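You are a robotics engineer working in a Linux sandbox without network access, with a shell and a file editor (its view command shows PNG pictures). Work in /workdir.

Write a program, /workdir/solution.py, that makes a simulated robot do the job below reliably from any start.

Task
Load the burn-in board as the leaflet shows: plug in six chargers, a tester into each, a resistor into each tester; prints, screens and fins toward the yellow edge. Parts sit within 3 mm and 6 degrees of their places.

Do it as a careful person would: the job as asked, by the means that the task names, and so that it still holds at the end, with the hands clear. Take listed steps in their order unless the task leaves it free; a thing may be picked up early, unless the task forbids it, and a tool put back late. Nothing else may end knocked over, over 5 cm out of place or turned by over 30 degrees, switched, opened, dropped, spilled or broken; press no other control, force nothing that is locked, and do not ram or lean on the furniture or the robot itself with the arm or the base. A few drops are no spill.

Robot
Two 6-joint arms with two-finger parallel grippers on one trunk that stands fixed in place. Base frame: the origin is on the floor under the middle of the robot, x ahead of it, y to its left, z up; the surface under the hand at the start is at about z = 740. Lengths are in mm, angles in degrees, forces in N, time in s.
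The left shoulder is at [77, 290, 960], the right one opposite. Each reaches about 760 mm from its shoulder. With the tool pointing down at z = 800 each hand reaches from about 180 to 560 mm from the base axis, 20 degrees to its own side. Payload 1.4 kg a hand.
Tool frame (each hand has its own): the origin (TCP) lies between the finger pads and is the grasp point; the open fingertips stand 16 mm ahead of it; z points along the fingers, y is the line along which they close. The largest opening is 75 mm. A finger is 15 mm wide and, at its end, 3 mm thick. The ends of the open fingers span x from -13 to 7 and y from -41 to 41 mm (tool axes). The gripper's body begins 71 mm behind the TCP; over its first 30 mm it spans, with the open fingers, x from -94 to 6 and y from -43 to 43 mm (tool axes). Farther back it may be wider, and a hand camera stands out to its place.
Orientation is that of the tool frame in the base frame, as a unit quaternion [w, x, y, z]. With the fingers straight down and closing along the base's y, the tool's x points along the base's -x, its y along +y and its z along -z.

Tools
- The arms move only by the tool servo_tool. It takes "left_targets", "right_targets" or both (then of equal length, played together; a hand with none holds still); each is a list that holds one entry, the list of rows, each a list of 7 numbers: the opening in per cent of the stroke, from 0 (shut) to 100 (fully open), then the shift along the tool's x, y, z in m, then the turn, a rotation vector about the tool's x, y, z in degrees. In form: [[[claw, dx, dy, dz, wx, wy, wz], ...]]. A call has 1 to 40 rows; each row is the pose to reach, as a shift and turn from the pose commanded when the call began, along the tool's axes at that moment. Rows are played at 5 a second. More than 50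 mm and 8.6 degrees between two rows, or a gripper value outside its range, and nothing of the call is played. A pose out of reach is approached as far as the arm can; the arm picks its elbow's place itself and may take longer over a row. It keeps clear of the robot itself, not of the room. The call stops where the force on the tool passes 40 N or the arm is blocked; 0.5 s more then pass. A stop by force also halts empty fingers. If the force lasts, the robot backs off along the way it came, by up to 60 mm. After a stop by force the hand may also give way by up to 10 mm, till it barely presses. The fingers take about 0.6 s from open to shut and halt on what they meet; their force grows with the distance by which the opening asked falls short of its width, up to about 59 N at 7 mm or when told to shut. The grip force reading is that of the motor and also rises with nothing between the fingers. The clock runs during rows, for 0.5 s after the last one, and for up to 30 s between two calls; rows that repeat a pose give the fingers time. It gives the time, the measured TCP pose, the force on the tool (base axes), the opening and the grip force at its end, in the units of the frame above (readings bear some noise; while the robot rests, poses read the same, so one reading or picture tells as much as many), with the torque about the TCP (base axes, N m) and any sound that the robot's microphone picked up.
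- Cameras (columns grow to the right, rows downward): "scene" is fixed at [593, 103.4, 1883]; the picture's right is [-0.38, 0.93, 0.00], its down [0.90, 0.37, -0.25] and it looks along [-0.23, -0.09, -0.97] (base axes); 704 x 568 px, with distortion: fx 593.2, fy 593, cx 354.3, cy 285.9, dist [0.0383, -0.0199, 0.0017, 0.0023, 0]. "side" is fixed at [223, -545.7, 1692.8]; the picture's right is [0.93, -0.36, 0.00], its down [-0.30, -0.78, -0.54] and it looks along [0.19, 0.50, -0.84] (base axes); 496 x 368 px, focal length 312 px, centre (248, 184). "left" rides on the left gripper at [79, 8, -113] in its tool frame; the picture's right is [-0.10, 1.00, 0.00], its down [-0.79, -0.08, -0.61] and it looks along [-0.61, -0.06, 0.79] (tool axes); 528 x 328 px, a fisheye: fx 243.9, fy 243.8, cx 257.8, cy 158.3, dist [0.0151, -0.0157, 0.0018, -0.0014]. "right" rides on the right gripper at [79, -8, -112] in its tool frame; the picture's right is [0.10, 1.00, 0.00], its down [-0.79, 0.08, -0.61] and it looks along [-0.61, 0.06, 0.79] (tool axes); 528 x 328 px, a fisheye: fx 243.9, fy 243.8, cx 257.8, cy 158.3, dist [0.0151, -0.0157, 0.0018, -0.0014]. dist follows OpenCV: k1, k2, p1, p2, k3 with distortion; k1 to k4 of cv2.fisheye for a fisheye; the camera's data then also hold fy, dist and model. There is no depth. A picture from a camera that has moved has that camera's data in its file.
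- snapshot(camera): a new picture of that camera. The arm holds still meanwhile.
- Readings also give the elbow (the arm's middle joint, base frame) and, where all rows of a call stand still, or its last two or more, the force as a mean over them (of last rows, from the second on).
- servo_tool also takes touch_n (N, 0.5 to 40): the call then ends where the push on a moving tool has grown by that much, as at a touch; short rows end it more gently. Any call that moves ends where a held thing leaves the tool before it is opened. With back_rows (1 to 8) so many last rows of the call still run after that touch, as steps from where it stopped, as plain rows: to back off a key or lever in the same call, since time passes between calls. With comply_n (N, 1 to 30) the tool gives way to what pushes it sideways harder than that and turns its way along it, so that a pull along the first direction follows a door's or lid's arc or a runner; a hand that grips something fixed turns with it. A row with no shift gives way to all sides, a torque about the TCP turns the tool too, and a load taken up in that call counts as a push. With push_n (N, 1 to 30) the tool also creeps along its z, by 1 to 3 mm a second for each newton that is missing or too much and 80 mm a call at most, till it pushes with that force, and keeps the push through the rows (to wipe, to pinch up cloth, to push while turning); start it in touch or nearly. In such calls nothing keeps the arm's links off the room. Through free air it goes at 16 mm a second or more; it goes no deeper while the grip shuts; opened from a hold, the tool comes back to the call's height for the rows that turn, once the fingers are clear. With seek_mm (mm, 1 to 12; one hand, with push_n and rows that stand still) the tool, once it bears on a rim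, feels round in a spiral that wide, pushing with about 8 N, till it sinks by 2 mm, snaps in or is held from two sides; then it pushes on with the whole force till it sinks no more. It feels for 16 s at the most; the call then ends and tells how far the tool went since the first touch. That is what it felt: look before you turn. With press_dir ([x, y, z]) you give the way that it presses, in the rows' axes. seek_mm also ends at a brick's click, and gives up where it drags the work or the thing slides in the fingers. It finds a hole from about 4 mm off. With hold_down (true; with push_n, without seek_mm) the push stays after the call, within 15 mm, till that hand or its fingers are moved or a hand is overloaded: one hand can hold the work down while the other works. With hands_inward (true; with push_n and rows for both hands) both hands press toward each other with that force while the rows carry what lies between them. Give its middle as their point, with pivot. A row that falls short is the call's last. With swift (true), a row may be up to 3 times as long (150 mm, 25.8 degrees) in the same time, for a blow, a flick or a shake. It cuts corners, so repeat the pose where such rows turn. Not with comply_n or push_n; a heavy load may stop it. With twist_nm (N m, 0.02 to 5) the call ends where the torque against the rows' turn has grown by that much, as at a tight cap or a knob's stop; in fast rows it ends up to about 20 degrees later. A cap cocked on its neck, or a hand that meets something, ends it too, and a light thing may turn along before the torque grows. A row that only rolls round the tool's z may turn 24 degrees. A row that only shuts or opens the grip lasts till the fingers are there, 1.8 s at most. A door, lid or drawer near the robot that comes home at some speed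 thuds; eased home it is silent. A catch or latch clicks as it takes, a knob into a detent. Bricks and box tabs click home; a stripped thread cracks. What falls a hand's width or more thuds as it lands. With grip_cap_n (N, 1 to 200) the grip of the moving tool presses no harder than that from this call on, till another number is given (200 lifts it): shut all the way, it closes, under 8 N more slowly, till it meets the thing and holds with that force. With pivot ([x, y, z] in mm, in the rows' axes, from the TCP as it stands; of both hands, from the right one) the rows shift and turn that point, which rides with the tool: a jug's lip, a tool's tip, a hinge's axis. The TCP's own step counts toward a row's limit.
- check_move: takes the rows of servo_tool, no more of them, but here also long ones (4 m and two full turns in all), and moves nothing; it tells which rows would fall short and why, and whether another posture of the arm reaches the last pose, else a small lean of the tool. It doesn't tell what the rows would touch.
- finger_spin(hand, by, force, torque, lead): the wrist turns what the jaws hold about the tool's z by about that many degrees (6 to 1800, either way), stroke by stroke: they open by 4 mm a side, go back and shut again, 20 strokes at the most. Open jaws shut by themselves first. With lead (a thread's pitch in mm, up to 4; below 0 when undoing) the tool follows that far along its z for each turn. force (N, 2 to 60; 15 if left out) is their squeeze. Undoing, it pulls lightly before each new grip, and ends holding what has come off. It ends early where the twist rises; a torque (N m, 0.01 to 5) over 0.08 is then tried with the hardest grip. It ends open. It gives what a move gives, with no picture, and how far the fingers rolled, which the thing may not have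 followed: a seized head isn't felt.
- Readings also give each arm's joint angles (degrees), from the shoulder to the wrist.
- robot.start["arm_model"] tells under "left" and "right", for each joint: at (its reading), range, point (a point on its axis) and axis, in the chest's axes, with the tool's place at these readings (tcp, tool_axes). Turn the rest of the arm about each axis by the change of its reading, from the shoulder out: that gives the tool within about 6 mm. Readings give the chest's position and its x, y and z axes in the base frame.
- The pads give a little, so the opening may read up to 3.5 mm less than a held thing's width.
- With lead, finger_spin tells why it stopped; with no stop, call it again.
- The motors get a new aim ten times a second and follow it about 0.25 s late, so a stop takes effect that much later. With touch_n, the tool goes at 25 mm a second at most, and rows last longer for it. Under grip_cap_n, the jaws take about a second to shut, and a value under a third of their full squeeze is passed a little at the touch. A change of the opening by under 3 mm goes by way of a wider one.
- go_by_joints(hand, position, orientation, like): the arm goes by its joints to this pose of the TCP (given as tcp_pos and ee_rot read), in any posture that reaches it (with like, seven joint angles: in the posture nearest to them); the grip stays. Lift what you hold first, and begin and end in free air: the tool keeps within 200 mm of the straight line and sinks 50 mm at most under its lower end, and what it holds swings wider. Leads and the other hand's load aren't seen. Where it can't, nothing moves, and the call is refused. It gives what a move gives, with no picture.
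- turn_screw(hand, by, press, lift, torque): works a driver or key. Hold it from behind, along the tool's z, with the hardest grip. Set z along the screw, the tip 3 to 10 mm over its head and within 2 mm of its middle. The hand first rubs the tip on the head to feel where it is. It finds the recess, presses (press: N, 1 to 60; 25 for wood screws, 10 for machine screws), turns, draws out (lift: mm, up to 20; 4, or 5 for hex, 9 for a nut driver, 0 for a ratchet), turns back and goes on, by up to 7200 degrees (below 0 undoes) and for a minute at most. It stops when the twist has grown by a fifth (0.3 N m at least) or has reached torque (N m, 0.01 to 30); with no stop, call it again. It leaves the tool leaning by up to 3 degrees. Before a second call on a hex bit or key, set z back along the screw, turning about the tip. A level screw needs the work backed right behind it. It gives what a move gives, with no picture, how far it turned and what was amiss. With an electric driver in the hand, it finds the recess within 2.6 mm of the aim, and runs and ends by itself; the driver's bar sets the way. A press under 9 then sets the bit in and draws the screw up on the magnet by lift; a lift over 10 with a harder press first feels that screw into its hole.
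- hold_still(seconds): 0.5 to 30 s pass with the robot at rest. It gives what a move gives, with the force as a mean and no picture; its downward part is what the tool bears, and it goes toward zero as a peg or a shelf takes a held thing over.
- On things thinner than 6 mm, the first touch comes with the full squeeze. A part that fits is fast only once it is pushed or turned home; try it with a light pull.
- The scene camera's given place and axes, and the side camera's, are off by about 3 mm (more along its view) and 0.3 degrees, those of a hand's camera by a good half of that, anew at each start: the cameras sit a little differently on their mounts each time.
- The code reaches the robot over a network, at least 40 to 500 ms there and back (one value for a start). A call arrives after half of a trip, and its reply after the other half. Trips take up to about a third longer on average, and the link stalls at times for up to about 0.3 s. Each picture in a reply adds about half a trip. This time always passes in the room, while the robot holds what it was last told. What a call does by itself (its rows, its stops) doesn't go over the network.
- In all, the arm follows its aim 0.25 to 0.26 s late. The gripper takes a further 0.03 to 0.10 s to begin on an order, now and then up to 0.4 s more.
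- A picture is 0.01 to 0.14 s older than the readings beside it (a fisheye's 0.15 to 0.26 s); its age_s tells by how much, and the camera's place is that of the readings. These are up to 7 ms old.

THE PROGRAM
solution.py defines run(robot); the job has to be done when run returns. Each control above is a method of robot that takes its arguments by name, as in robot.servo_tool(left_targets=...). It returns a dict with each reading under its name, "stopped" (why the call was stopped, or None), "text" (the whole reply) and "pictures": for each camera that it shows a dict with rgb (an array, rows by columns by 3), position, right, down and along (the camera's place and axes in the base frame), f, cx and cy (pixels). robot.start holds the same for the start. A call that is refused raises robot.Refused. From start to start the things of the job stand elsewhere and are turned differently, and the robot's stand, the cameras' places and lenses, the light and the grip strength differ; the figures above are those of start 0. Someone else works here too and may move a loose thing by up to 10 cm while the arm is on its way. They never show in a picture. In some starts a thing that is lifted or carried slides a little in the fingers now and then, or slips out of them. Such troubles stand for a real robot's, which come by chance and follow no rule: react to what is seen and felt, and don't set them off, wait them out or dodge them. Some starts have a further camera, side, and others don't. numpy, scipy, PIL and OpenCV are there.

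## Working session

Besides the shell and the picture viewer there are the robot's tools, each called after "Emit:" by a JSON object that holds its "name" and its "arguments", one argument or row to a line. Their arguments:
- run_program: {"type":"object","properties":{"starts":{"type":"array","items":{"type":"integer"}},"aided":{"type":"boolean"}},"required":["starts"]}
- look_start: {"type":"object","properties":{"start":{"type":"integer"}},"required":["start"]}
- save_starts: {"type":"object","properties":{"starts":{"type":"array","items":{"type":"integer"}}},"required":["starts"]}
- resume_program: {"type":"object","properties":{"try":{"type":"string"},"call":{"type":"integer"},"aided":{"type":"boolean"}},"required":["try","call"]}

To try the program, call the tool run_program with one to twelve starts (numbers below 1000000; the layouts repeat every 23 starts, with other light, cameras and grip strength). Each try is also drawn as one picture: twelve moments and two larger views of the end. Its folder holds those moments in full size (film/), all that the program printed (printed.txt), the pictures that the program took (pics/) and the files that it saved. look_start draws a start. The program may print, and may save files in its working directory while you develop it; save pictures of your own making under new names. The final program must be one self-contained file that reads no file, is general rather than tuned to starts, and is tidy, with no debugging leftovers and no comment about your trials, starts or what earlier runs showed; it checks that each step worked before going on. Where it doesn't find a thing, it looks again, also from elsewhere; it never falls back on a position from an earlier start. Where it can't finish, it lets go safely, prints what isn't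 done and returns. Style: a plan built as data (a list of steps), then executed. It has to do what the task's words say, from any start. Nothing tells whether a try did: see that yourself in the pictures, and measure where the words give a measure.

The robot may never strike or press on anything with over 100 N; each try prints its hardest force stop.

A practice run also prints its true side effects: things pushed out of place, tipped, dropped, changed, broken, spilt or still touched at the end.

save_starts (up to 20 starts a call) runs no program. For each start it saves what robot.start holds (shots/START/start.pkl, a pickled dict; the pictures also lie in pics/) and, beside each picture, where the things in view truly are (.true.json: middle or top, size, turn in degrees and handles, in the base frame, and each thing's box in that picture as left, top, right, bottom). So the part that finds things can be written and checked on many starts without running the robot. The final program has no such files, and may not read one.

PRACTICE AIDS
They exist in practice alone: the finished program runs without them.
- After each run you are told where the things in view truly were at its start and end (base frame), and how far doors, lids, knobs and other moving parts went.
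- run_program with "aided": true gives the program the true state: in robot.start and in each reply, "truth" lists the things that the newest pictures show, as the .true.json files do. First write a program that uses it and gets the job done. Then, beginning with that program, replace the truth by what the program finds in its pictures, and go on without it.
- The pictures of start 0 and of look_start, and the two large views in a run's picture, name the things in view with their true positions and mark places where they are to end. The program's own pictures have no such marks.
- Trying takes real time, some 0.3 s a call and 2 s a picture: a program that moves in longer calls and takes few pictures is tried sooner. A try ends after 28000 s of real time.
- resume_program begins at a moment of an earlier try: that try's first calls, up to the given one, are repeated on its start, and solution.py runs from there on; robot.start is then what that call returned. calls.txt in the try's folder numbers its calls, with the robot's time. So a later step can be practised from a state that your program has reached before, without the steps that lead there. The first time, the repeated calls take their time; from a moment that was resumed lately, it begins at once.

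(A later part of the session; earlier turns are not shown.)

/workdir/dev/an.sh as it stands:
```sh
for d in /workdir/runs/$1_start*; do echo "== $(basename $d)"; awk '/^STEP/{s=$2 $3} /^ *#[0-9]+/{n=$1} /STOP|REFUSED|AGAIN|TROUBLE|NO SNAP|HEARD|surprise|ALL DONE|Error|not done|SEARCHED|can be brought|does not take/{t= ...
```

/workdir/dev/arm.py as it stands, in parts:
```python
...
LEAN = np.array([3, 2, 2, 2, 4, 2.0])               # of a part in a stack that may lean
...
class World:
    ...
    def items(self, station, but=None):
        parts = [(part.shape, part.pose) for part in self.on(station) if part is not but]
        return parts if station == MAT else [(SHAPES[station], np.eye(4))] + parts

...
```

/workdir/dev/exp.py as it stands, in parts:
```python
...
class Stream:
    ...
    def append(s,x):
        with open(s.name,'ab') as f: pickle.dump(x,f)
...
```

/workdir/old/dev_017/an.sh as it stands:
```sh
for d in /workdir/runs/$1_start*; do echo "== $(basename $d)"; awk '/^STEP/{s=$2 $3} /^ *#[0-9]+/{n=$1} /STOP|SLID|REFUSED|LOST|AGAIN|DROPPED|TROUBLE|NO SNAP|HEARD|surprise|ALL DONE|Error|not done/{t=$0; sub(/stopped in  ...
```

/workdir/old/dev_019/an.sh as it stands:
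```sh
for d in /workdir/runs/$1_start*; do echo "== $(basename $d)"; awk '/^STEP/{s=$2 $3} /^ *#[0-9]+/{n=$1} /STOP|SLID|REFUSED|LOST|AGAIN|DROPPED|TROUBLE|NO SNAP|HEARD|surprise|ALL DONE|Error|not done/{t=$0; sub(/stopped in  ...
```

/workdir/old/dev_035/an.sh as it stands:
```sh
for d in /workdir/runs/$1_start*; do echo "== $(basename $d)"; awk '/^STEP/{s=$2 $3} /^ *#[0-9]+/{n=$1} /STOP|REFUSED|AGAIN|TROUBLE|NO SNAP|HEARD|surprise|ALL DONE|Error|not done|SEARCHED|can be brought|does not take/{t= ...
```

Emit:
{"name": "run_program", "arguments": {
  "starts": [215,217,218,228,229,230,231,232,233,234,235,236],
  "aided": true
}}

```text
start 215: the program ran to its end; ended at 1465 s after 981 calls; force stops 1, the hardest at 40 N; side effects: none; picture: runs/039_start215/film.png
truly, at the start (base frame, mm): new charger middle [594.0, 452.0, 780.0], turned -113.0 degrees; usb tester middle [476.0, 168.0, 771.0], turned -85.0 degrees; load resistor middle [426.0, -321.0, 771.0], turned -86.0 degrees; new charger middle [568.0, 390.0, 780.0], turned -113.0 degrees; usb tester middle [481.0, 118.0, 771.0], turned -85.0 degrees; load resistor middle [430.0, -376.0, 771.0], turned -86.0 degrees; new charger middle [541.0, 327.0, 780.0], turned -113.0 degrees; usb tester middle [485.0, 68.0, 771.0], turned -85.0 degrees; load resistor middle [434.0, -430.0, 771.0], turned -86.0 degrees; new charger middle [651.0, 428.0, 780.0], turned -113.0 degrees; usb tester middle [489.0, 19.0, 771.0], turned -85.0 degrees; load resistor middle [484.0, -317.0, 771.0], turned -86.0 degrees; new charger middle [625.0, 366.0, 780.0], turned -113.0 degrees; usb tester middle [493.0, -31.0, 771.0], turned -85.0 degrees; load resistor middle [487.0, -371.0, 771.0],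 turned -86.0 degrees; new charger middle [598.0, 303.0, 780.0], turned -113.0 degrees
truly, at the end (base frame, mm): new charger middle [590.0, -205.0, 793.0], turned -90.0 degrees; usb tester middle [589.0, 145.0, 846.0], turned -90.0 degrees; load resistor middle [590.0, 4.0, 890.0], turned -90.0 degrees; new charger middle [590.0, -135.0, 793.0], turned -90.0 degrees; usb tester middle [590.0, 75.0, 846.0], turned -90.0 degrees; load resistor middle [591.0, 75.0, 890.0], turned -90.0 degrees; new charger middle [590.0, -65.0, 793.0], turned -90.0 degrees; usb tester middle [590.0, 5.0, 846.0], turned -90.0 degrees; load resistor middle [590.0, 145.0, 890.0], turned -90.0 degrees; new charger middle [590.0, 145.0, 793.0], turned -90.0 degrees; usb tester middle [590.0, -65.0, 845.0], turned -90.0 degrees; load resistor middle [591.0, -65.0, 890.0], turned -90.0 degrees; new charger middle [590.0, 75.0, 793.0], turned -90.0 degrees; usb tester middle [590.0, -135.0, 846.0], turned -91.0 degrees; load resistor middle [590.0, -205.0, 889.0], turned -90.0 degrees; new charger middle [590.0, 5.0, 793.0], turned -90.0 degrees

start 217: the program ran to its end; ended at 1306 s after 908 calls; force stops 0; side effects: none; picture: runs/039_start217/film.png
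truly, at the start (base frame, mm): new charger middle [582.0, 452.0, 780.0], turned -113.0 degrees; usb tester middle [462.0, 124.0, 771.0], turned -90.0 degrees; load resistor middle [518.0, -327.0, 771.0], turned -82.0 degrees; new charger middle [555.0, 389.0, 780.0], turned -113.0 degrees; usb tester middle [461.0, 74.0, 771.0], turned -90.0 degrees; load resistor middle [526.0, -382.0, 771.0], turned -82.0 degrees; new charger middle [528.0, 327.0, 780.0], turned -113.0 degrees; usb tester middle [461.0, 24.0, 771.0], turned -90.0 degrees; load resistor middle [534.0, -436.0, 771.0], turned -82.0 degrees; new charger middle [639.0, 428.0, 780.0], turned -113.0 degrees; usb tester middle [461.0, -26.0, 771.0], turned -90.0 degrees; load resistor middle [576.0, -319.0, 771.0], turned -82.0 degrees; new charger middle [612.0, 365.0, 780.0], turned -113.0 degrees; usb tester middle [461.0, -76.0, 771.0], turned -90.0 degrees; load resistor middle [583.0, -373.0, 771.0], turned -82.0 degrees; new charger middle [585.0, 302.0, 780.0], turned -113.0 degrees
truly, at the end (base frame, mm): new charger middle [590.0, -205.0, 793.0], turned -90.0 degrees; usb tester middle [590.0, 145.0, 846.0], turned -90.0 degrees; load resistor middle [590.0, 5.0, 890.0], turned -89.0 degrees; new charger middle [590.0, -135.0, 793.0], turned -90.0 degrees; usb tester middle [590.0, 75.0, 845.0], turned -90.0 degrees; load resistor middle [590.0, 75.0, 890.0], turned -89.0 degrees; new charger middle [590.0, -65.0, 793.0], turned -90.0 degrees; usb tester middle [590.0, 5.0, 846.0], turned -90.0 degrees; load resistor middle [590.0, 145.0, 890.0], turned -89.0 degrees; new charger middle [590.0, 75.0, 793.0], turned -90.0 degrees; usb tester middle [590.0, -65.0, 845.0], turned -90.0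 degrees; load resistor middle [591.0, -135.0, 890.0], turned -90.0 degrees; new charger middle [590.0, 5.0, 793.0], turned -90.0 degrees; usb tester middle [590.0, -135.0, 845.0], turned -90.0 degrees; load resistor middle [590.0, -65.0, 889.0], turned -89.0 degrees; new charger middle [590.0, 145.0, 793.0], turned -90.0 degrees

start 218: the program ran to its end; ended at 1438 s after 994 calls; force stops 1, the hardest at 40 N; side effects: none; picture: runs/039_start218/film.png
truly, at the start (base frame, mm): new charger middle [430.0, 390.0, 780.0], turned -107.0 degrees; usb tester middle [460.0, 128.0, 771.0], turned -87.0 degrees; load resistor middle [450.0, -236.0, 771.0], turned -55.0 degrees; new charger middle [410.0, 325.0, 780.0], turned -107.0 degrees; usb tester middle [463.0, 78.0, 771.0], turned -87.0 degrees; load resistor middle [482.0, -281.0, 771.0], turned -55.0 degrees; new charger middle [389.0, 260.0, 780.0], turned -107.0 degrees; usb tester middle [466.0, 28.0, 771.0], turned -87.0 degrees; load resistor middle [514.0, -326.0, 771.0], turned -55.0 degrees; new charger middle [489.0, 371.0, 780.0], turned -107.0 degrees; usb tester middle [469.0, -22.0, 771.0], turned -87.0 degrees; load resistor middle [498.0, -202.0, 771.0], turned -55.0 degrees; new charger middle [469.0, 307.0, 780.0], turned -107.0 degrees; usb tester middle [472.0, -71.0, 771.0], turned -87.0 degrees; load resistor middle [529.0, -247.0, 771.0], turned -55.0 degrees; new charger middle [449.0, 242.0, 780.0], turned -107.0 degrees
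truly, at the end (base frame, mm): new charger middle [590.0, -155.0, 793.0], turned -90.0 degrees; usb tester middle [589.0, 195.0, 846.0], turned -90.0 degrees; load resistor middle [590.0, 196.0, 890.0], turned -90.0 degrees; new charger middle [590.0, -85.0, 793.0], turned -90.0 degrees; usb tester middle [590.0, 125.0, 845.0], turned -90.0 degrees; load resistor middle [590.0, 125.0, 889.0], turned -90.0 degrees; new charger middle [590.0, -15.0, 793.0], turned -90.0 degrees; usb tester middle [590.0, 55.0, 845.0], turned -90.0 degrees; load resistor middle [591.0, 55.0, 890.0], turned -90.0 degrees; new charger middle [590.0, 195.0, 793.0], turned -90.0 degrees; usb tester middle [589.0, -15.0, 846.0], turned -89.0 degrees; load resistor middle [589.0, -15.0, 891.0], turned -89.0 degrees; new charger middle [590.0, 125.0, 793.0], turned -90.0 degrees; usb tester middle [590.0, -85.0, 845.0], turned -89.0 degrees; load resistor middle [590.0, -155.0, 890.0], turned -89.0 degrees; new charger middle [590.0, 55.0, 793.0], turned -90.0 degrees

start 228: the program ran to its end; ended at 1213 s after 897 calls; force stops 1, the hardest at 40 N; side effects: none; picture: runs/039_start228/film.png
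truly, at the start (base frame, mm): new charger middle [388.0, 409.0, 780.0], turned -75.0 degrees; usb tester middle [476.0, 105.0, 771.0], turned -92.0 degrees; load resistor middle [507.0, -369.0, 771.0], turned -58.0 degrees; new charger middle [406.0, 343.0, 780.0], turned -75.0 degrees; usb tester middle [474.0, 55.0, 771.0], turned -92.0 degrees; load resistor middle [537.0, -416.0, 771.0], turned -58.0 degrees; new charger middle [423.0, 278.0, 780.0], turned -75.0 degrees; usb tester middle [472.0, 5.0, 771.0], turned -92.0 degrees; load resistor middle [566.0, -462.0, 771.0], turned -58.0 degrees; new charger middle [448.0, 425.0, 780.0], turned -75.0 degrees; usb tester middle [470.0, -45.0, 771.0], turned -92.0 degrees; load resistor middle [556.0, -338.0, 771.0], turned -58.0 degrees; new charger middle [466.0, 359.0, 780.0], turned -75.0 degrees; usb tester middle [468.0, -95.0, 771.0], turned -92.0 degrees; load resistor middle [586.0, -385.0, 771.0], turned -58.0 degrees; new charger middle [483.0, 293.0, 780.0], turned -75.0 degrees
truly, at the end (base frame, mm): new charger middle [590.0, -205.0, 793.0], turned -90.0 degrees; usb tester middle [590.0, 145.0, 846.0], turned -90.0 degrees; load resistor middle [591.0, 5.0, 890.0], turned -90.0 degrees; new charger middle [590.0, -135.0, 793.0], turned -90.0 degrees; usb tester middle [590.0, 75.0, 846.0], turned -89.0 degrees; load resistor middle [591.0, 75.0, 889.0], turned -90.0 degrees; new charger middle [590.0, -65.0, 793.0], turned -90.0 degrees; usb tester middle [590.0, 5.0, 846.0], turned -90.0 degrees; load resistor middle [591.0, 145.0, 890.0], turned -90.0 degrees; new charger middle [590.0, 5.0, 793.0], turned -90.0 degrees; usb tester middle [590.0, -65.0, 845.0], turned -90.0 degrees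; load resistor middle [590.0, -65.0, 889.0], turned -90.0 degrees; new charger middle [590.0, 75.0, 793.0], turned -90.0 degrees; usb tester middle [590.0, -135.0, 845.0], turned -90.0 degrees; load resistor middle [590.0, -135.0, 890.0], turned -89.0 degrees; new charger middle [590.0, 145.0, 793.0], turned -90.0 degrees

start 229: the program ran to its end; ended at 1748 s after 1036 calls; force stops 1, the hardest at 40 N; side effects: none; picture: runs/039_start229/film.png
truly, at the start (base frame, mm): new charger middle [415.0, 371.0, 780.0], turned -125.0 degrees; usb tester middle [479.0, 74.0, 771.0], turned -93.0 degrees; load resistor middle [620.0, -299.0, 771.0], turned -125.0 degrees; new charger middle [375.0, 315.0, 780.0], turned -125.0 degrees; usb tester middle [477.0, 24.0, 771.0], turned -93.0 degrees; load resistor middle [588.0, -344.0, 771.0], turned -125.0 degrees; new charger middle [336.0, 260.0, 780.0], turned -125.0 degrees; usb tester middle [474.0, -26.0, 771.0], turned -93.0 degrees; load resistor middle [557.0, -389.0, 771.0], turned -125.0 degrees; new charger middle [465.0, 335.0, 780.0], turned -125.0 degrees; usb tester middle [472.0, -76.0, 771.0], turned -93.0 degrees; load resistor middle [667.0, -333.0, 771.0], turned -125.0 degrees; new charger middle [426.0, 279.0, 780.0], turned -125.0 degrees; usb tester middle [469.0, -126.0, 771.0], turned -93.0 degrees; load resistor middle [636.0, -378.0, 771.0], turned -125.0 degrees; new charger middle [386.0, 224.0, 780.0], turned -125.0 degrees
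truly, at the end (base frame, mm): new charger middle [590.0, -205.0, 793.0], turned -90.0 degrees; usb tester middle [590.0, 145.0, 845.0], turned -90.0 degrees; load resistor middle [590.0, 5.0, 890.0], turned -89.0 degrees; new charger middle [590.0, -135.0, 793.0], turned -90.0 degrees; usb tester middle [590.0, 75.0, 846.0], turned -92.0 degrees; load resistor middle [591.0, 77.0, 890.0], turned -92.0 degrees; new charger middle [590.0, -65.0, 793.0], turned -90.0 degrees; usb tester middle [590.0, 5.0, 845.0], turned -89.0 degrees; load resistor middle [590.0, 145.0, 890.0], turned -90.0 degrees; new charger middle [590.0, 75.0, 793.0], turned -90.0 degrees; usb tester middle [590.0, -65.0, 845.0], turned -90.0 degrees; load resistor middle [590.0, -205.0, 889.0], turned -90.0 degrees; new charger middle [590.0, 5.0, 793.0], turned -90.0 degrees; usb tester middle [590.0, -135.0, 846.0], turned -90.0 degrees; load resistor middle [590.0, -135.0, 890.0], turned -90.0 degrees; new charger middle [590.0, 145.0, 793.0], turned -90.0 degrees

start 230: the program ran to its end; ended at 1311 s after 916 calls; force stops 0; side effects: none; picture: runs/039_start230/film.png
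truly, at the start (base frame, mm): new charger middle [476.0, 425.0, 780.0], turned -105.0 degrees; usb tester middle [507.0, 49.0, 771.0], turned -92.0 degrees; load resistor middle [415.0, -290.0, 771.0], turned -78.0 degrees; new charger middle [458.0, 359.0, 780.0], turned -105.0 degrees; usb tester middle [505.0, -1.0, 771.0], turned -92.0 degrees; load resistor middle [427.0, -343.0, 771.0], turned -78.0 degrees; new charger middle [441.0, 293.0, 780.0], turned -105.0 degrees; usb tester middle [504.0, -51.0, 771.0], turned -92.0 degrees; load resistor middle [439.0, -397.0, 771.0], turned -78.0 degrees; new charger middle [536.0, 409.0, 780.0], turned -105.0 degrees; usb tester middle [502.0, -101.0, 771.0], turned -92.0 degrees; load resistor middle [471.0, -277.0, 771.0], turned -78.0 degrees; new charger middle [518.0, 343.0, 780.0], turned -105.0 degrees; usb tester middle [500.0, -151.0, 771.0], turned -92.0 degrees; load resistor middle [483.0, -331.0, 771.0], turned -78.0 degrees; new charger middle [501.0, 277.0, 780.0], turned -105.0 degrees
truly, at the end (base frame, mm): new charger middle [590.0, -205.0, 793.0], turned -90.0 degrees; usb tester middle [589.0, 145.0, 846.0], turned -90.0 degrees; load resistor middle [589.0, 145.0, 890.0], turned -90.0 degrees; new charger middle [590.0, -135.0, 793.0], turned -90.0 degrees; usb tester middle [590.0, 75.0, 845.0], turned -90.0 degrees; load resistor middle [591.0, 5.0, 890.0], turned -89.0 degrees; new charger middle [590.0, -65.0, 793.0], turned -90.0 degrees; usb tester middle [590.0, 5.0, 846.0], turned -89.0 degrees; load resistor middle [590.0, 75.0, 889.0], turned -90.0 degrees; new charger middle [590.0, 75.0, 793.0], turned -90.0 degrees; usb tester middle [590.0, -65.0, 845.0], turned -91.0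 degrees; load resistor middle [590.0, -65.0, 889.0], turned -89.0 degrees; new charger middle [590.0, 5.0, 793.0], turned -90.0 degrees; usb tester middle [590.0, -135.0, 845.0], turned -90.0 degrees; load resistor middle [590.0, -135.0, 890.0], turned -89.0 degrees; new charger middle [590.0, 145.0, 793.0], turned -90.0 degrees

start 231: the program ran to its end; ended at 1410 s after 960 calls; force stops 1, the hardest at 40 N; side effects: none; picture: runs/039_start231/film.png
truly, at the start (base frame, mm): new charger middle [365.0, 359.0, 780.0], turned -51.0 degrees; usb tester middle [483.0, 20.0, 771.0], turned -98.0 degrees; load resistor middle [467.0, -324.0, 771.0], turned -119.0 degrees; new charger middle [408.0, 306.0, 780.0], turned -51.0 degrees; usb tester middle [476.0, -29.0, 771.0], turned -98.0 degrees; load resistor middle [440.0, -372.0, 771.0], turned -119.0 degrees; new charger middle [450.0, 253.0, 780.0], turned -51.0 degrees; usb tester middle [469.0, -79.0, 771.0], turned -98.0 degrees; load resistor middle [413.0, -420.0, 771.0], turned -119.0 degrees; new charger middle [413.0, 398.0, 780.0], turned -51.0 degrees; usb tester middle [462.0, -128.0, 771.0], turned -98.0 degrees; load resistor middle [518.0, -353.0, 771.0], turned -119.0 degrees; new charger middle [456.0, 345.0, 780.0], turned -51.0 degrees; usb tester middle [455.0, -178.0, 771.0], turned -98.0 degrees; load resistor middle [491.0, -401.0, 771.0], turned -119.0 degrees; new charger middle [498.0, 292.0, 780.0], turned -51.0 degrees
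truly, at the end (base frame, mm): new charger middle [590.0, -205.0, 793.0], turned -90.0 degrees; usb tester middle [590.0, 145.0, 846.0], turned -90.0 degrees; load resistor middle [590.0, 5.0, 889.0], turned -91.0 degrees; new charger middle [590.0, -135.0, 793.0], turned -90.0 degrees; usb tester middle [590.0, 75.0, 846.0], turned -90.0 degrees; load resistor middle [591.0, 75.0, 890.0], turned -89.0 degrees; new charger middle [590.0, -65.0, 793.0], turned -90.0 degrees; usb tester middle [590.0, 5.0, 845.0], turned -91.0 degrees; load resistor middle [590.0, 146.0, 890.0], turned -90.0 degrees; new charger middle [590.0, 5.0, 793.0], turned -90.0 degrees; usb tester middle [590.0, -65.0, 846.0], turned -89.0 degrees; load resistor middle [591.0, -65.0, 890.0], turned -89.0 degrees; new charger middle [590.0, 75.0, 793.0], turned -90.0 degrees; usb tester middle [590.0, -135.0, 846.0], turned -91.0 degrees; load resistor middle [591.0, -135.0, 890.0], turned -91.0 degrees; new charger middle [590.0, 145.0, 793.0], turned -90.0 degrees

start 232: the program ran to its end; ended at 1532 s after 956 calls; force stops 1, the hardest at 40 N; side effects: none; picture: runs/039_start232/film.png
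truly, at the start (base frame, mm): new charger middle [488.0, 324.0, 780.0], turned -105.0 degrees; usb tester middle [481.0, 20.0, 771.0], turned -88.0 degrees; load resistor middle [621.0, -356.0, 771.0], turned -67.0 degrees; new charger middle [470.0, 259.0, 780.0], turned -105.0 degrees; usb tester middle [482.0, -30.0, 771.0], turned -88.0 degrees; load resistor middle [642.0, -406.0, 771.0], turned -67.0 degrees; new charger middle [452.0, 193.0, 780.0], turned -105.0 degrees; usb tester middle [484.0, -80.0, 771.0], turned -88.0 degrees; load resistor middle [664.0, -457.0, 771.0], turned -67.0 degrees; new charger middle [548.0, 308.0, 780.0], turned -105.0 degrees; usb tester middle [486.0, -130.0, 771.0], turned -88.0 degrees; load resistor middle [674.0, -333.0, 771.0], turned -67.0 degrees; new charger middle [529.0, 242.0, 780.0], turned -105.0 degrees; usb tester middle [487.0, -180.0, 771.0], turned -88.0 degrees; load resistor middle [696.0, -384.0, 771.0], turned -67.0 degrees; new charger middle [511.0, 177.0, 780.0], turned -105.0 degrees
truly, at the end (base frame, mm): new charger middle [590.0, -205.0, 793.0], turned -90.0 degrees; usb tester middle [590.0, 145.0, 845.0], turned -89.0 degrees; load resistor middle [590.0, 145.0, 889.0], turned -90.0 degrees; new charger middle [590.0, -135.0, 793.0], turned -90.0 degrees; usb tester middle [590.0, 75.0, 845.0], turned -91.0 degrees; load resistor middle [591.0, 75.0, 890.0], turned -90.0 degrees; new charger middle [590.0, -65.0, 793.0], turned -90.0 degrees; usb tester middle [590.0, 5.0, 845.0], turned -89.0 degrees; load resistor middle [590.0, 5.0, 890.0], turned -89.0 degrees; new charger middle [590.0, 5.0, 793.0], turned -90.0 degrees; usb tester middle [590.0, -65.0, 845.0], turned -90.0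 degrees; load resistor middle [591.0, -65.0, 890.0], turned -91.0 degrees; new charger middle [590.0, 145.0, 793.0], turned -90.0 degrees; usb tester middle [589.0, -135.0, 846.0], turned -90.0 degrees; load resistor middle [590.0, -135.0, 890.0], turned -90.0 degrees; new charger middle [590.0, 75.0, 793.0], turned -90.0 degrees

start 233: the program ran to its end; ended at 1415 s after 949 calls; force stops 1, the hardest at 40 N; side effects: none; picture: runs/039_start233/film.png
truly, at the start (base frame, mm): new charger middle [422.0, 371.0, 780.0], turned -88.0 degrees; usb tester middle [459.0, 78.0, 771.0], turned -82.0 degrees; load resistor middle [637.0, -309.0, 771.0], turned -105.0 degrees; new charger middle [424.0, 303.0, 780.0], turned -88.0 degrees; usb tester middle [466.0, 28.0, 771.0], turned -82.0 degrees; load resistor middle [623.0, -362.0, 771.0], turned -105.0 degrees; new charger middle [426.0, 235.0, 780.0], turned -88.0 degrees; usb tester middle [473.0, -21.0, 771.0], turned -82.0 degrees; load resistor middle [609.0, -416.0, 771.0], turned -105.0 degrees; new charger middle [484.0, 373.0, 780.0], turned -88.0 degrees; usb tester middle [480.0, -71.0, 771.0], turned -82.0 degrees; load resistor middle [693.0, -324.0, 771.0], turned -105.0 degrees; new charger middle [486.0, 305.0, 780.0], turned -88.0 degrees; usb tester middle [487.0, -120.0, 771.0], turned -82.0 degrees; load resistor middle [679.0, -377.0, 771.0], turned -105.0 degrees; new charger middle [488.0, 237.0, 780.0], turned -88.0 degrees
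truly, at the end (base frame, mm): new charger middle [590.0, -205.0, 793.0], turned -90.0 degrees; usb tester middle [590.0, 145.0, 846.0], turned -91.0 degrees; load resistor middle [590.0, 5.0, 890.0], turned -89.0 degrees; new charger middle [590.0, -135.0, 793.0], turned -90.0 degrees; usb tester middle [590.0, 75.0, 846.0], turned -91.0 degrees; load resistor middle [591.0, 75.0, 889.0], turned -90.0 degrees; new charger middle [590.0, -65.0, 793.0], turned -90.0 degrees; usb tester middle [590.0, 5.0, 846.0], turned -90.0 degrees; load resistor middle [590.0, 145.0, 890.0], turned -91.0 degrees; new charger middle [590.0, 75.0, 793.0], turned -90.0 degrees; usb tester middle [590.0, -65.0, 845.0], turned -89.0 degrees; load resistor middle [590.0, -205.0, 889.0], turned -89.0 degrees; new charger middle [590.0, 5.0, 793.0], turned -90.0 degrees; usb tester middle [589.0, -135.0, 846.0], turned -89.0 degrees; load resistor middle [589.0, -134.0, 890.0], turned -89.0 degrees; new charger middle [590.0, 145.0, 793.0], turned -90.0 degrees

start 234: the program ran to its end; ended at 1562 s after 1013 calls; force stops 1, the hardest at 40 N; side effects: none; picture: runs/039_start234/film.png
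truly, at the start (base frame, mm): new charger middle [615.0, 374.0, 780.0], turned -127.0 degrees; usb tester middle [475.0, 86.0, 771.0], turned -96.0 degrees; load resistor middle [401.0, -313.0, 771.0], turned -95.0 degrees; new charger middle [574.0, 320.0, 780.0], turned -127.0 degrees; usb tester middle [469.0, 36.0, 771.0], turned -96.0 degrees; load resistor middle [396.0, -368.0, 771.0], turned -95.0 degrees; new charger middle [534.0, 265.0, 780.0], turned -127.0 degrees; usb tester middle [464.0, -14.0, 771.0], turned -96.0 degrees; load resistor middle [390.0, -423.0, 771.0], turned -95.0 degrees; new charger middle [665.0, 337.0, 780.0], turned -127.0 degrees; usb tester middle [458.0, -63.0, 771.0], turned -96.0 degrees; load resistor middle [458.0, -319.0, 771.0], turned -95.0 degrees; new charger middle [624.0, 282.0, 780.0], turned -127.0 degrees; usb tester middle [453.0, -113.0, 771.0], turned -96.0 degrees; load resistor middle [453.0, -373.0, 771.0], turned -95.0 degrees; new charger middle [583.0, 228.0, 780.0], turned -127.0 degrees
truly, at the end (base frame, mm): new charger middle [590.0, -255.0, 793.0], turned -90.0 degrees; usb tester middle [590.0, 95.0, 846.0], turned -90.0 degrees; load resistor middle [590.0, -45.0, 889.0], turned -90.0 degrees; new charger middle [590.0, -185.0, 793.0], turned -90.0 degrees; usb tester middle [590.0, 25.0, 846.0], turned -89.0 degrees; load resistor middle [591.0, 25.0, 890.0], turned -90.0 degrees; new charger middle [590.0, -115.0, 793.0], turned -90.0 degrees; usb tester middle [590.0, -45.0, 846.0], turned -90.0 degrees; load resistor middle [590.0, 96.0, 890.0], turned -91.0 degrees; new charger middle [590.0, -45.0, 793.0], turned -90.0 degrees; usb tester middle [590.0, -115.0, 846.0], turned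 -90.0 degrees; load resistor middle [590.0, -185.0, 890.0], turned -89.0 degrees; new charger middle [590.0, 25.0, 793.0], turned -90.0 degrees; usb tester middle [590.0, -185.0, 846.0], turned -90.0 degrees; load resistor middle [589.0, -115.0, 890.0], turned -90.0 degrees; new charger middle [590.0, 95.0, 793.0], turned -90.0 degrees

start 235: the program ran to its end; ended at 1291 s after 951 calls; force stops 0; side effects: none; picture: runs/039_start235/film.png
truly, at the start (base frame, mm): new charger middle [458.0, 341.0, 780.0], turned -101.0 degrees; usb tester middle [478.0, 51.0, 771.0], turned -99.0 degrees; load resistor middle [532.0, -350.0, 771.0], turned -57.0 degrees; new charger middle [445.0, 275.0, 780.0], turned -101.0 degrees; usb tester middle [470.0, 2.0, 771.0], turned -99.0 degrees; load resistor middle [561.0, -397.0, 771.0], turned -57.0 degrees; new charger middle [433.0, 208.0, 780.0], turned -101.0 degrees; usb tester middle [462.0, -47.0, 771.0], turned -99.0 degrees; load resistor middle [591.0, -443.0, 771.0], turned -57.0 degrees; new charger middle [519.0, 330.0, 780.0], turned -101.0 degrees; usb tester middle [454.0, -97.0, 771.0], turned -99.0 degrees; load resistor middle [581.0, -319.0, 771.0], turned -57.0 degrees; new charger middle [506.0, 263.0, 780.0], turned -101.0 degrees; usb tester middle [446.0, -146.0, 771.0], turned -99.0 degrees; load resistor middle [610.0, -366.0, 771.0], turned -57.0 degrees; new charger middle [494.0, 196.0, 780.0], turned -101.0 degrees
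truly, at the end (base frame, mm): new charger middle [590.0, -205.0, 793.0], turned -90.0 degrees; usb tester middle [589.0, 145.0, 846.0], turned -91.0 degrees; load resistor middle [590.0, 5.0, 890.0], turned -89.0 degrees; new charger middle [590.0, -135.0, 793.0], turned -90.0 degrees; usb tester middle [590.0, 75.0, 846.0], turned -90.0 degrees; load resistor middle [591.0, 75.0, 890.0], turned -90.0 degrees; new charger middle [590.0, -65.0, 793.0], turned -90.0 degrees; usb tester middle [590.0, 5.0, 846.0], turned -90.0 degrees; load resistor middle [590.0, 145.0, 890.0], turned -91.0 degrees; new charger middle [590.0, 75.0, 793.0], turned -90.0 degrees; usb tester middle [590.0, -65.0, 845.0], turned -89.0 degrees; load resistor middle [590.0, -65.0, 889.0], turned -89.0 degrees; new charger middle [590.0, 5.0, 793.0], turned -90.0 degrees; usb tester middle [590.0, -135.0, 845.0], turned -89.0 degrees; load resistor middle [590.0, -135.0, 889.0], turned -89.0 degrees; new charger middle [590.0, 145.0, 793.0], turned -90.0 degrees

start 236: the program ran to its end; ended at 1650 s after 876 calls; force stops 0; side effects: none; picture: runs/039_start236/film.png
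truly, at the start (base frame, mm): new charger middle [530.0, 395.0, 780.0], turned -61.0 degrees; usb tester middle [460.0, 60.0, 771.0], turned -80.0 degrees; load resistor middle [396.0, -258.0, 771.0], turned -97.0 degrees; new charger middle [563.0, 336.0, 780.0], turned -61.0 degrees; usb tester middle [468.0, 11.0, 771.0], turned -80.0 degrees; load resistor middle [389.0, -312.0, 771.0], turned -97.0 degrees; new charger middle [596.0, 276.0, 780.0], turned -61.0 degrees; usb tester middle [477.0, -39.0, 771.0], turned -80.0 degrees; load resistor middle [381.0, -367.0, 771.0], turned -97.0 degrees; new charger middle [584.0, 425.0, 780.0], turned -61.0 degrees; usb tester middle [486.0, -88.0, 771.0], turned -80.0 degrees; load resistor middle [453.0, -265.0, 771.0], turned -97.0 degrees; new charger middle [617.0, 366.0, 780.0], turned -61.0 degrees; usb tester middle [494.0, -137.0, 771.0], turned -80.0 degrees; load resistor middle [446.0, -320.0, 771.0], turned -97.0 degrees; new charger middle [650.0, 307.0, 780.0], turned -61.0 degrees
truly, at the end (base frame, mm): new charger middle [590.0, -205.0, 793.0], turned -90.0 degrees; usb tester middle [590.0, 145.0, 845.0], turned -90.0 degrees; load resistor middle [591.0, 75.0, 890.0], turned -90.0 degrees; new charger middle [590.0, -135.0, 793.0], turned -90.0 degrees; usb tester middle [590.0, 75.0, 846.0], turned -90.0 degrees; load resistor middle [591.0, 145.0, 890.0], turned -90.0 degrees; new charger middle [590.0, -65.0, 793.0], turned -90.0 degrees; usb tester middle [590.0, 5.0, 846.0], turned -90.0 degrees; load resistor middle [591.0, 5.0, 890.0], turned -90.0 degrees; new charger middle [590.0, 75.0, 793.0], turned -90.0 degrees; usb tester middle [590.0, -65.0, 846.0], turned -90.0 degrees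; load resistor middle [591.0, -64.0, 890.0], turned -90.0 degrees; new charger middle [590.0, 5.0, 793.0], turned -90.0 degrees; usb tester middle [590.0, -135.0, 846.0], turned -90.0 degrees; load resistor middle [590.0, -205.0, 890.0], turned -90.0 degrees; new charger middle [590.0, 145.0, 793.0], turned -90.0 degrees
```

```bash
cd /workdir; sh dev/an.sh 039 300
```

```text
== 039_start215

  charger3 #180 TROUBLE the charger has slid too far in the fingers left [460. -54. 91 | #247 STOP 11 (left hand): the arm was blocked | 
  charger2 #285 STOP 7 (left hand): the force on the tool passed its limit at 40 N (th | 
  resistor5 #888 AGAIN | 
  0 #980 ALL DONE | 

== 039_start217

  charger3 #202 STOP 11 (left hand): the arm was blocked | 
  0 #907 ALL DONE | 

== 039_start218

  charger4 #143 STOP 7 (right hand): the force on the tool passed its limit at 40 N (t | 
  resistor3 #763 AGAIN | #775 AGAIN | #785 AGAIN | 
  0 #993 ALL DONE | 

== 039_start228

  charger3 #212 STOP 10 (left hand): the arm was blocked | 
  charger2 #249 STOP 6 (left hand): the force on the tool passed its limit at 40 N (th | 
  0 #896 ALL DONE | 

== 039_start229

  charger5 #83 STOP 7 (right hand): the force on the tool passed its limit at 40 N (t | 
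  resistor1 #700 AGAIN | 
  0 #1035 ALL DONE | 

== 039_start230

  0 #915 ALL DONE | 

== 039_start231

  charger4 #144 STOP 7 (right hand): the force on the tool passed its limit at 40 N (t | 
  charger3 #214 STOP 9 (right hand): the arm was blocked | #216 STOP 8 (right hand): the arm was blocked | 
  resistor1 #673 AGAIN | 
  0 #959 ALL DONE | 

== 039_start232

  charger3 #212 STOP 10 (left hand): the arm was blocked | 
  charger0 #313 STOP 8 (left hand): the force on the tool passed its limit at 40 N (th | 
  resistor1 #711 AGAIN | 
  0 #955 ALL DONE | 

== 039_start233

  charger5 #90 STOP 9 (right hand): the force on the tool passed its limit at 40 N (t | 
  resistor4 #793 AGAIN | 
  0 #948 ALL DONE | 

== 039_start234

  charger4 #174 STOP 6 (right hand): the force on the tool passed its limit at 40 N (t | 
  charger2 #298 STOP 10 (left hand): the arm was blocked | 
  0 #1012 ALL DONE | 

== 039_start235

  resistor1 #678 AGAIN | 
  0 #950 ALL DONE | 

== 039_start236

  charger4 #160 STOP 9 (right hand): the arm was blocked | 
  0 #875 ALL DONE | 
```

```bash
cd /workdir; export PYTHONPATH=$PYTHONPATH:dev; cat > dev/lc.py <<'E'
import re,sys,glob,numpy as np
np.set_printoptions(suppress=True,linewidth=200,precision=2)
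E=[]
for f in sorted(glob.glob(f'/workdir/runs/{sys.argv[1]}*/printed.txt')):
    ev=re.findall(r'#(\d+) LEAN (\w) (\d) ([\d.]+)/\d+ \[(.*?)\].*TRUE (\[.*?\]) (\d+)',open(f).read())[1::2]; o=[]; e=[]
    for i,(n,h,s,sh,v,t,tilt) in enumerate(ev):
        v=np.array(v.split(),float); t=np.array(eval(t)); t=t-[round(t[0],-1),round(t[1]-5,-1)+5,889.7]; e.append(np.r_[v[:3]-t,float(sh)])
        if i+1<len(ev) and ev[i+1][2]==s or i and ev[i-1][2]==s or np.linalg.norm(t)>1.9: o.append('%s%s %s T%s'%(h,s,v[:3],t[:2].astype(int)))
    print(f[-15:-12],np.mean(e,0),' | '.join(o).replace('  ',' ')); E+=e
print(np.mean(E,0),np.std(E,0),np.min(E,0),np.max(E,0))
E
python3 dev/lc.py 039; python3 dev/ls.py 039 2>/dev/null | tail -3; grep -h vantage runs/039*/printed.txt | sort | tail -2; cat dev/chk.py
```

```text
215 [ 0.47  0.06 -0.81  0.79] l0 [ 3.1 0.3 -0.9] T[2 0] | l0 [ 0.4 0.1 -0.4] T[0 0]
217 [ 0.56  0.05 -0.85  0.78] r5 [ 1.9 -0.5 -0.7] T[1 0] | r5 [ 0.6 -0.2 -0.4] T[1 0] | l0 [ 2.  0.2 -0.8] T[1 0] | l0 [ 0.8 0.1 -0.9] T[0 0]
218 [ 1.31 -0.06 -0.91  0.78] r5 [ 2.  0.5 -0.9] T[2 0] | r5 [ 0.1 0.3 -0.7] T[0 0] | r3 [ 5.1 0.6 -0.4] T[-5 1] | r3 [-0.8 0.2 0.2] T[-1 0] | l0 [ 2.9 0.4 -0.8] T[2 1] | l0 [ 0.2 0.5 -0.5] T[0 1]
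228 [ 0.55 -0.   -0.58  0.79] 
229 [ 0.44 -0.2  -0.48  0.83] l1 [ 2.7 1.4 -0.1] T[2 2] | l1 [0.9 1.8 0.2] T[1 2] | l1 [1.1 2.5 0.2] T[1 3] | l1 [1.3 1.6 0.3] T[1 2]
230 [ 0.73  0.06 -0.7   0.78] l2 [ 1.7 0. -0.6] T[1 0] | l2 [ 0.7 0.1 -0.5] T[1 0] | l0 [ 2.2 -0.2 -0.8] T[1 0] | l0 [ 0.1 -0.1 -0.5] T[-1 0]
231 [ 0.21  0.07 -0.85  0.83] r5 [ 1.7 0.3 -0.8] T[1 0] | r5 [ 0.6 0.3 -0.6] T[1 0] | l0 [ 1.7 0.5 -0.8] T[1 0] | l0 [ 0.7 0.7 -0.7] T[0 1]
232 [ 0.6  -0.01 -0.66  0.79] r4 [ 1.9 0.2 -0.2] T[1 0] | r4 [ 0.8 0.3 -0.2] T[0 0]
233 [ 0.46  0.09 -0.69  0.8 ] r4 [ 3.2 1.4 -0.4] T[3 1] | r4 [ 0.  0.8 -0.1] T[-1 1] | l0 [ 1.7 0.4 -0.9] T[1 0] | l0 [ 0.3 0.3 -0.7] T[0 0]
234 [ 0.66 -0.09 -0.57  0.79] r5 [ 1.8 -0.5 -0.7] T[1 0] | r5 [ 0.8 -0.4 -0.6] T[1 0] | r4 [ 1.9 0.6 -0.8] T[1 0] | r4 [ 0.5 0.5 -0.6] T[0 0] | l0 [ 1.8 0.6 -0.9] T[1 1] | l0 [ 1.4 0.5 -0.7] T[0 1]
235 [ 0.89  0.15 -0.46  0.81] r5 [ 2.6 0.2 -0.8] T[0 0] | r5 [ 0.3 0. -0.4] T[0 0] | l0 [ 2.  0.1 -0.8] T[1 0] | l0 [ 0.8 0.2 -0.6] T[0 0]
236 [ 0.46 -0.06 -1.    0.82] r5 [ 1.9 -0.2 -0.7] T[1 0] | r5 [ 0.6 -0.3 -0.5] T[0 0]
[ 0.62  0.   -0.71  0.8 ] [1.09 0.32 0.44 0.07] [-0.4  -0.6  -1.4   0.65] [10.1   0.6   0.3   0.94]
resistor 81 ok 0.89 pitch [36.16 42.07 51.26] failed shift [ 1.21  0.06 -4.54  0.26 -0.42 -0.1 ] in at [nan nan nan nan nan nan] [nan nan nan nan nan nan]
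   x -1.5:0/0 -1.2:0/0 -0.9:0/0 -0.6:6/6 -0.3:16/17 0.0:26/27 0.3:18/23 0.6:6/8 0.9:0/0 1.2:0/0 1.5:0/0
   y -1.5:0/0 -1.2:0/0 -0.9:0/0 -0.6:3/5 -0.3:13/15 0.0:24/28 0.3:26/27 0.6:6/6 0.9:0/0 1.2:0/0 1.5:0/0
vantage 0.0
vantage 0.0
import dis,builtins,runpy,types,sys,re
f=sys.argv[1]; g=runpy.run_path(f); src=open(f).read(); attrs=set(); stored=set()
def walk(c):
    for i in dis.get_instructions(c):
        if i.opname=='LOAD_GLOBAL' and i.argval not in g and not hasattr(builtins,i.argval): print('UNDEFINED',i.argval,c.co_name,i.positions.lineno)
        if i.opname in('STORE_ATTR','STORE_NAME'): stored.add(i.argval)
    for k in c.co_consts:
        if isinstance(k,types.CodeType): walk(k)
walk(compile(src,f,'exec'))
for o,a in set(re.findall(r'\b(self|arm|other|part|job|world|calibration|spec|step|pic)\.(\w+)',src)):
    if a not in stored and not re.search(r'\b'+a+r'(=|: )',src) and not a.startswith('_'): print('ATTR?',o,a)
```

```bash
cd /workdir; for f in runs/039*/printed.txt; do awk -v r=${f:14:3} '/^STEP/{s=$2 $3} /^route/{h=$3} /hover/{a=$0; sub(/ F .*/,"",a)} /landed/{b=$0; sub(/ F .*/,"",b)} /^AGAIN/{print r,s,h,a,b}' $f | tr -s ' '; done; for f in runs/039*/printed.txt; do awk '/^STEP/{s=$2} /^route/{h=$3; t=($0~/-> board/)} /hover/{a=$0; sub(/ F .*/,"",a)} /landed/{b=$0; sub(/ F .*/,"",b)} /seated/{c=$0; sub(/ F .*/,"",c); if(t) print s,h,a,b,c}' $f; done | python3 -c "
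import sys,re,numpy as np
np.set_printoptions(suppress=True,precision=2)
D={}
for l in sys.stdin: D.setdefault(tuple(l.split()[:2]),[]).append([np.array(x.split(),float)[:3] for x in re.findall(r'\[(.*?)\]',l)])
for k,v in sorted(D.items()): print(k,len(v),*np.median(v,0),'sd',np.std(v,0)[:,0])"
```

```text
215 resistor5 right #886 hover [-0.4 0.3 4.3 0.3 0.1 -0.1] #888 landed [-1.6 0.1 -0.2 0.1 0.8 -0.3]
218 resistor3 right #761 hover [-0.1 -0.6 5.1 0. -0.5 0.1] #763 landed [ 2.3 -0.1 0.8 0.8 -2.4 -0.2]
218 resistor3 right #773 hover [ 0.2 -0.6 8.8 -0.9 -1.4 -0.5] #775 landed [ 3.7 -0.2 0.4 0.2 0.4 -1.2]
218 resistor3 right #783 hover [ 0.7 -0.1 2.9 -0.3 -1.9 0. ] #785 landed [ 2.7 0.2 0.2 -0.5 -1.9 -0. ]
229 resistor1 left #698 hover [ 0.2 -0.1 5.3 0.3 0.2 -0.1] #700 landed [ 1.3 -0.5 0. 0.5 -0.7 0.2]
231 resistor1 left #671 hover [ 0.4 -0.3 6.5 -0.2 0. 0. ] #673 landed [ 1.2 -0.2 0.3 0.1 -0.4 -0.2]
232 resistor1 left #709 hover [ 0.5 -0.2 1.8 -0.3 0.2 -0. ] #711 landed [ 1.3 -0.2 0.3 -0.3 0.1 0. ]
233 resistor4 right #791 hover [ 0.3 0. 4.1 -0.1 0.1 0. ] #793 landed [ 1. 0.1 0.7 0.5 -2.2 0. ]
235 resistor1 left #676 hover [0.4 0.1 4.7 0.7 0.9 0. ] #678 landed [ 1.2 -0.2 0.1 0.4 0.2 0.2]
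('charger', 'left') 73 [0.  0.  4.9] [ 0.2  0.2 -6.7] [-0.2  0.2  0.1] sd [0.32 0.36 0.37]
('charger', 'right') 27 [-0.1  0.2  6.3] [ 0.1  0.1 -6.1] [-0.7  0.1  0.2] sd [0.27 0.27 0.29]
('resistor', 'left') 25 [0.1 0.  3.8] [ 0.2  0.1 -2.7] [-0.1  0.2  0.4] sd [0.3  0.81 1.07]
('resistor', 'right') 47 [0.  0.2 4.4] [ 0.   0.  -2.7] [ 0.1 -0.1  0.5] sd [0.32 0.5  0.52]
('tester', 'left') 35 [ 0.1 -0.2  4. ] [-0.1  0.  -2.8] [-0.1  0.1  0.2] sd [0.26 0.29 0.22]
('tester', 'right') 37 [0.1 0.2 4.3] [ 0.  0. -3.] [ 0.1 -0.1  0.1] sd [0.32 0.23 0.21]
```

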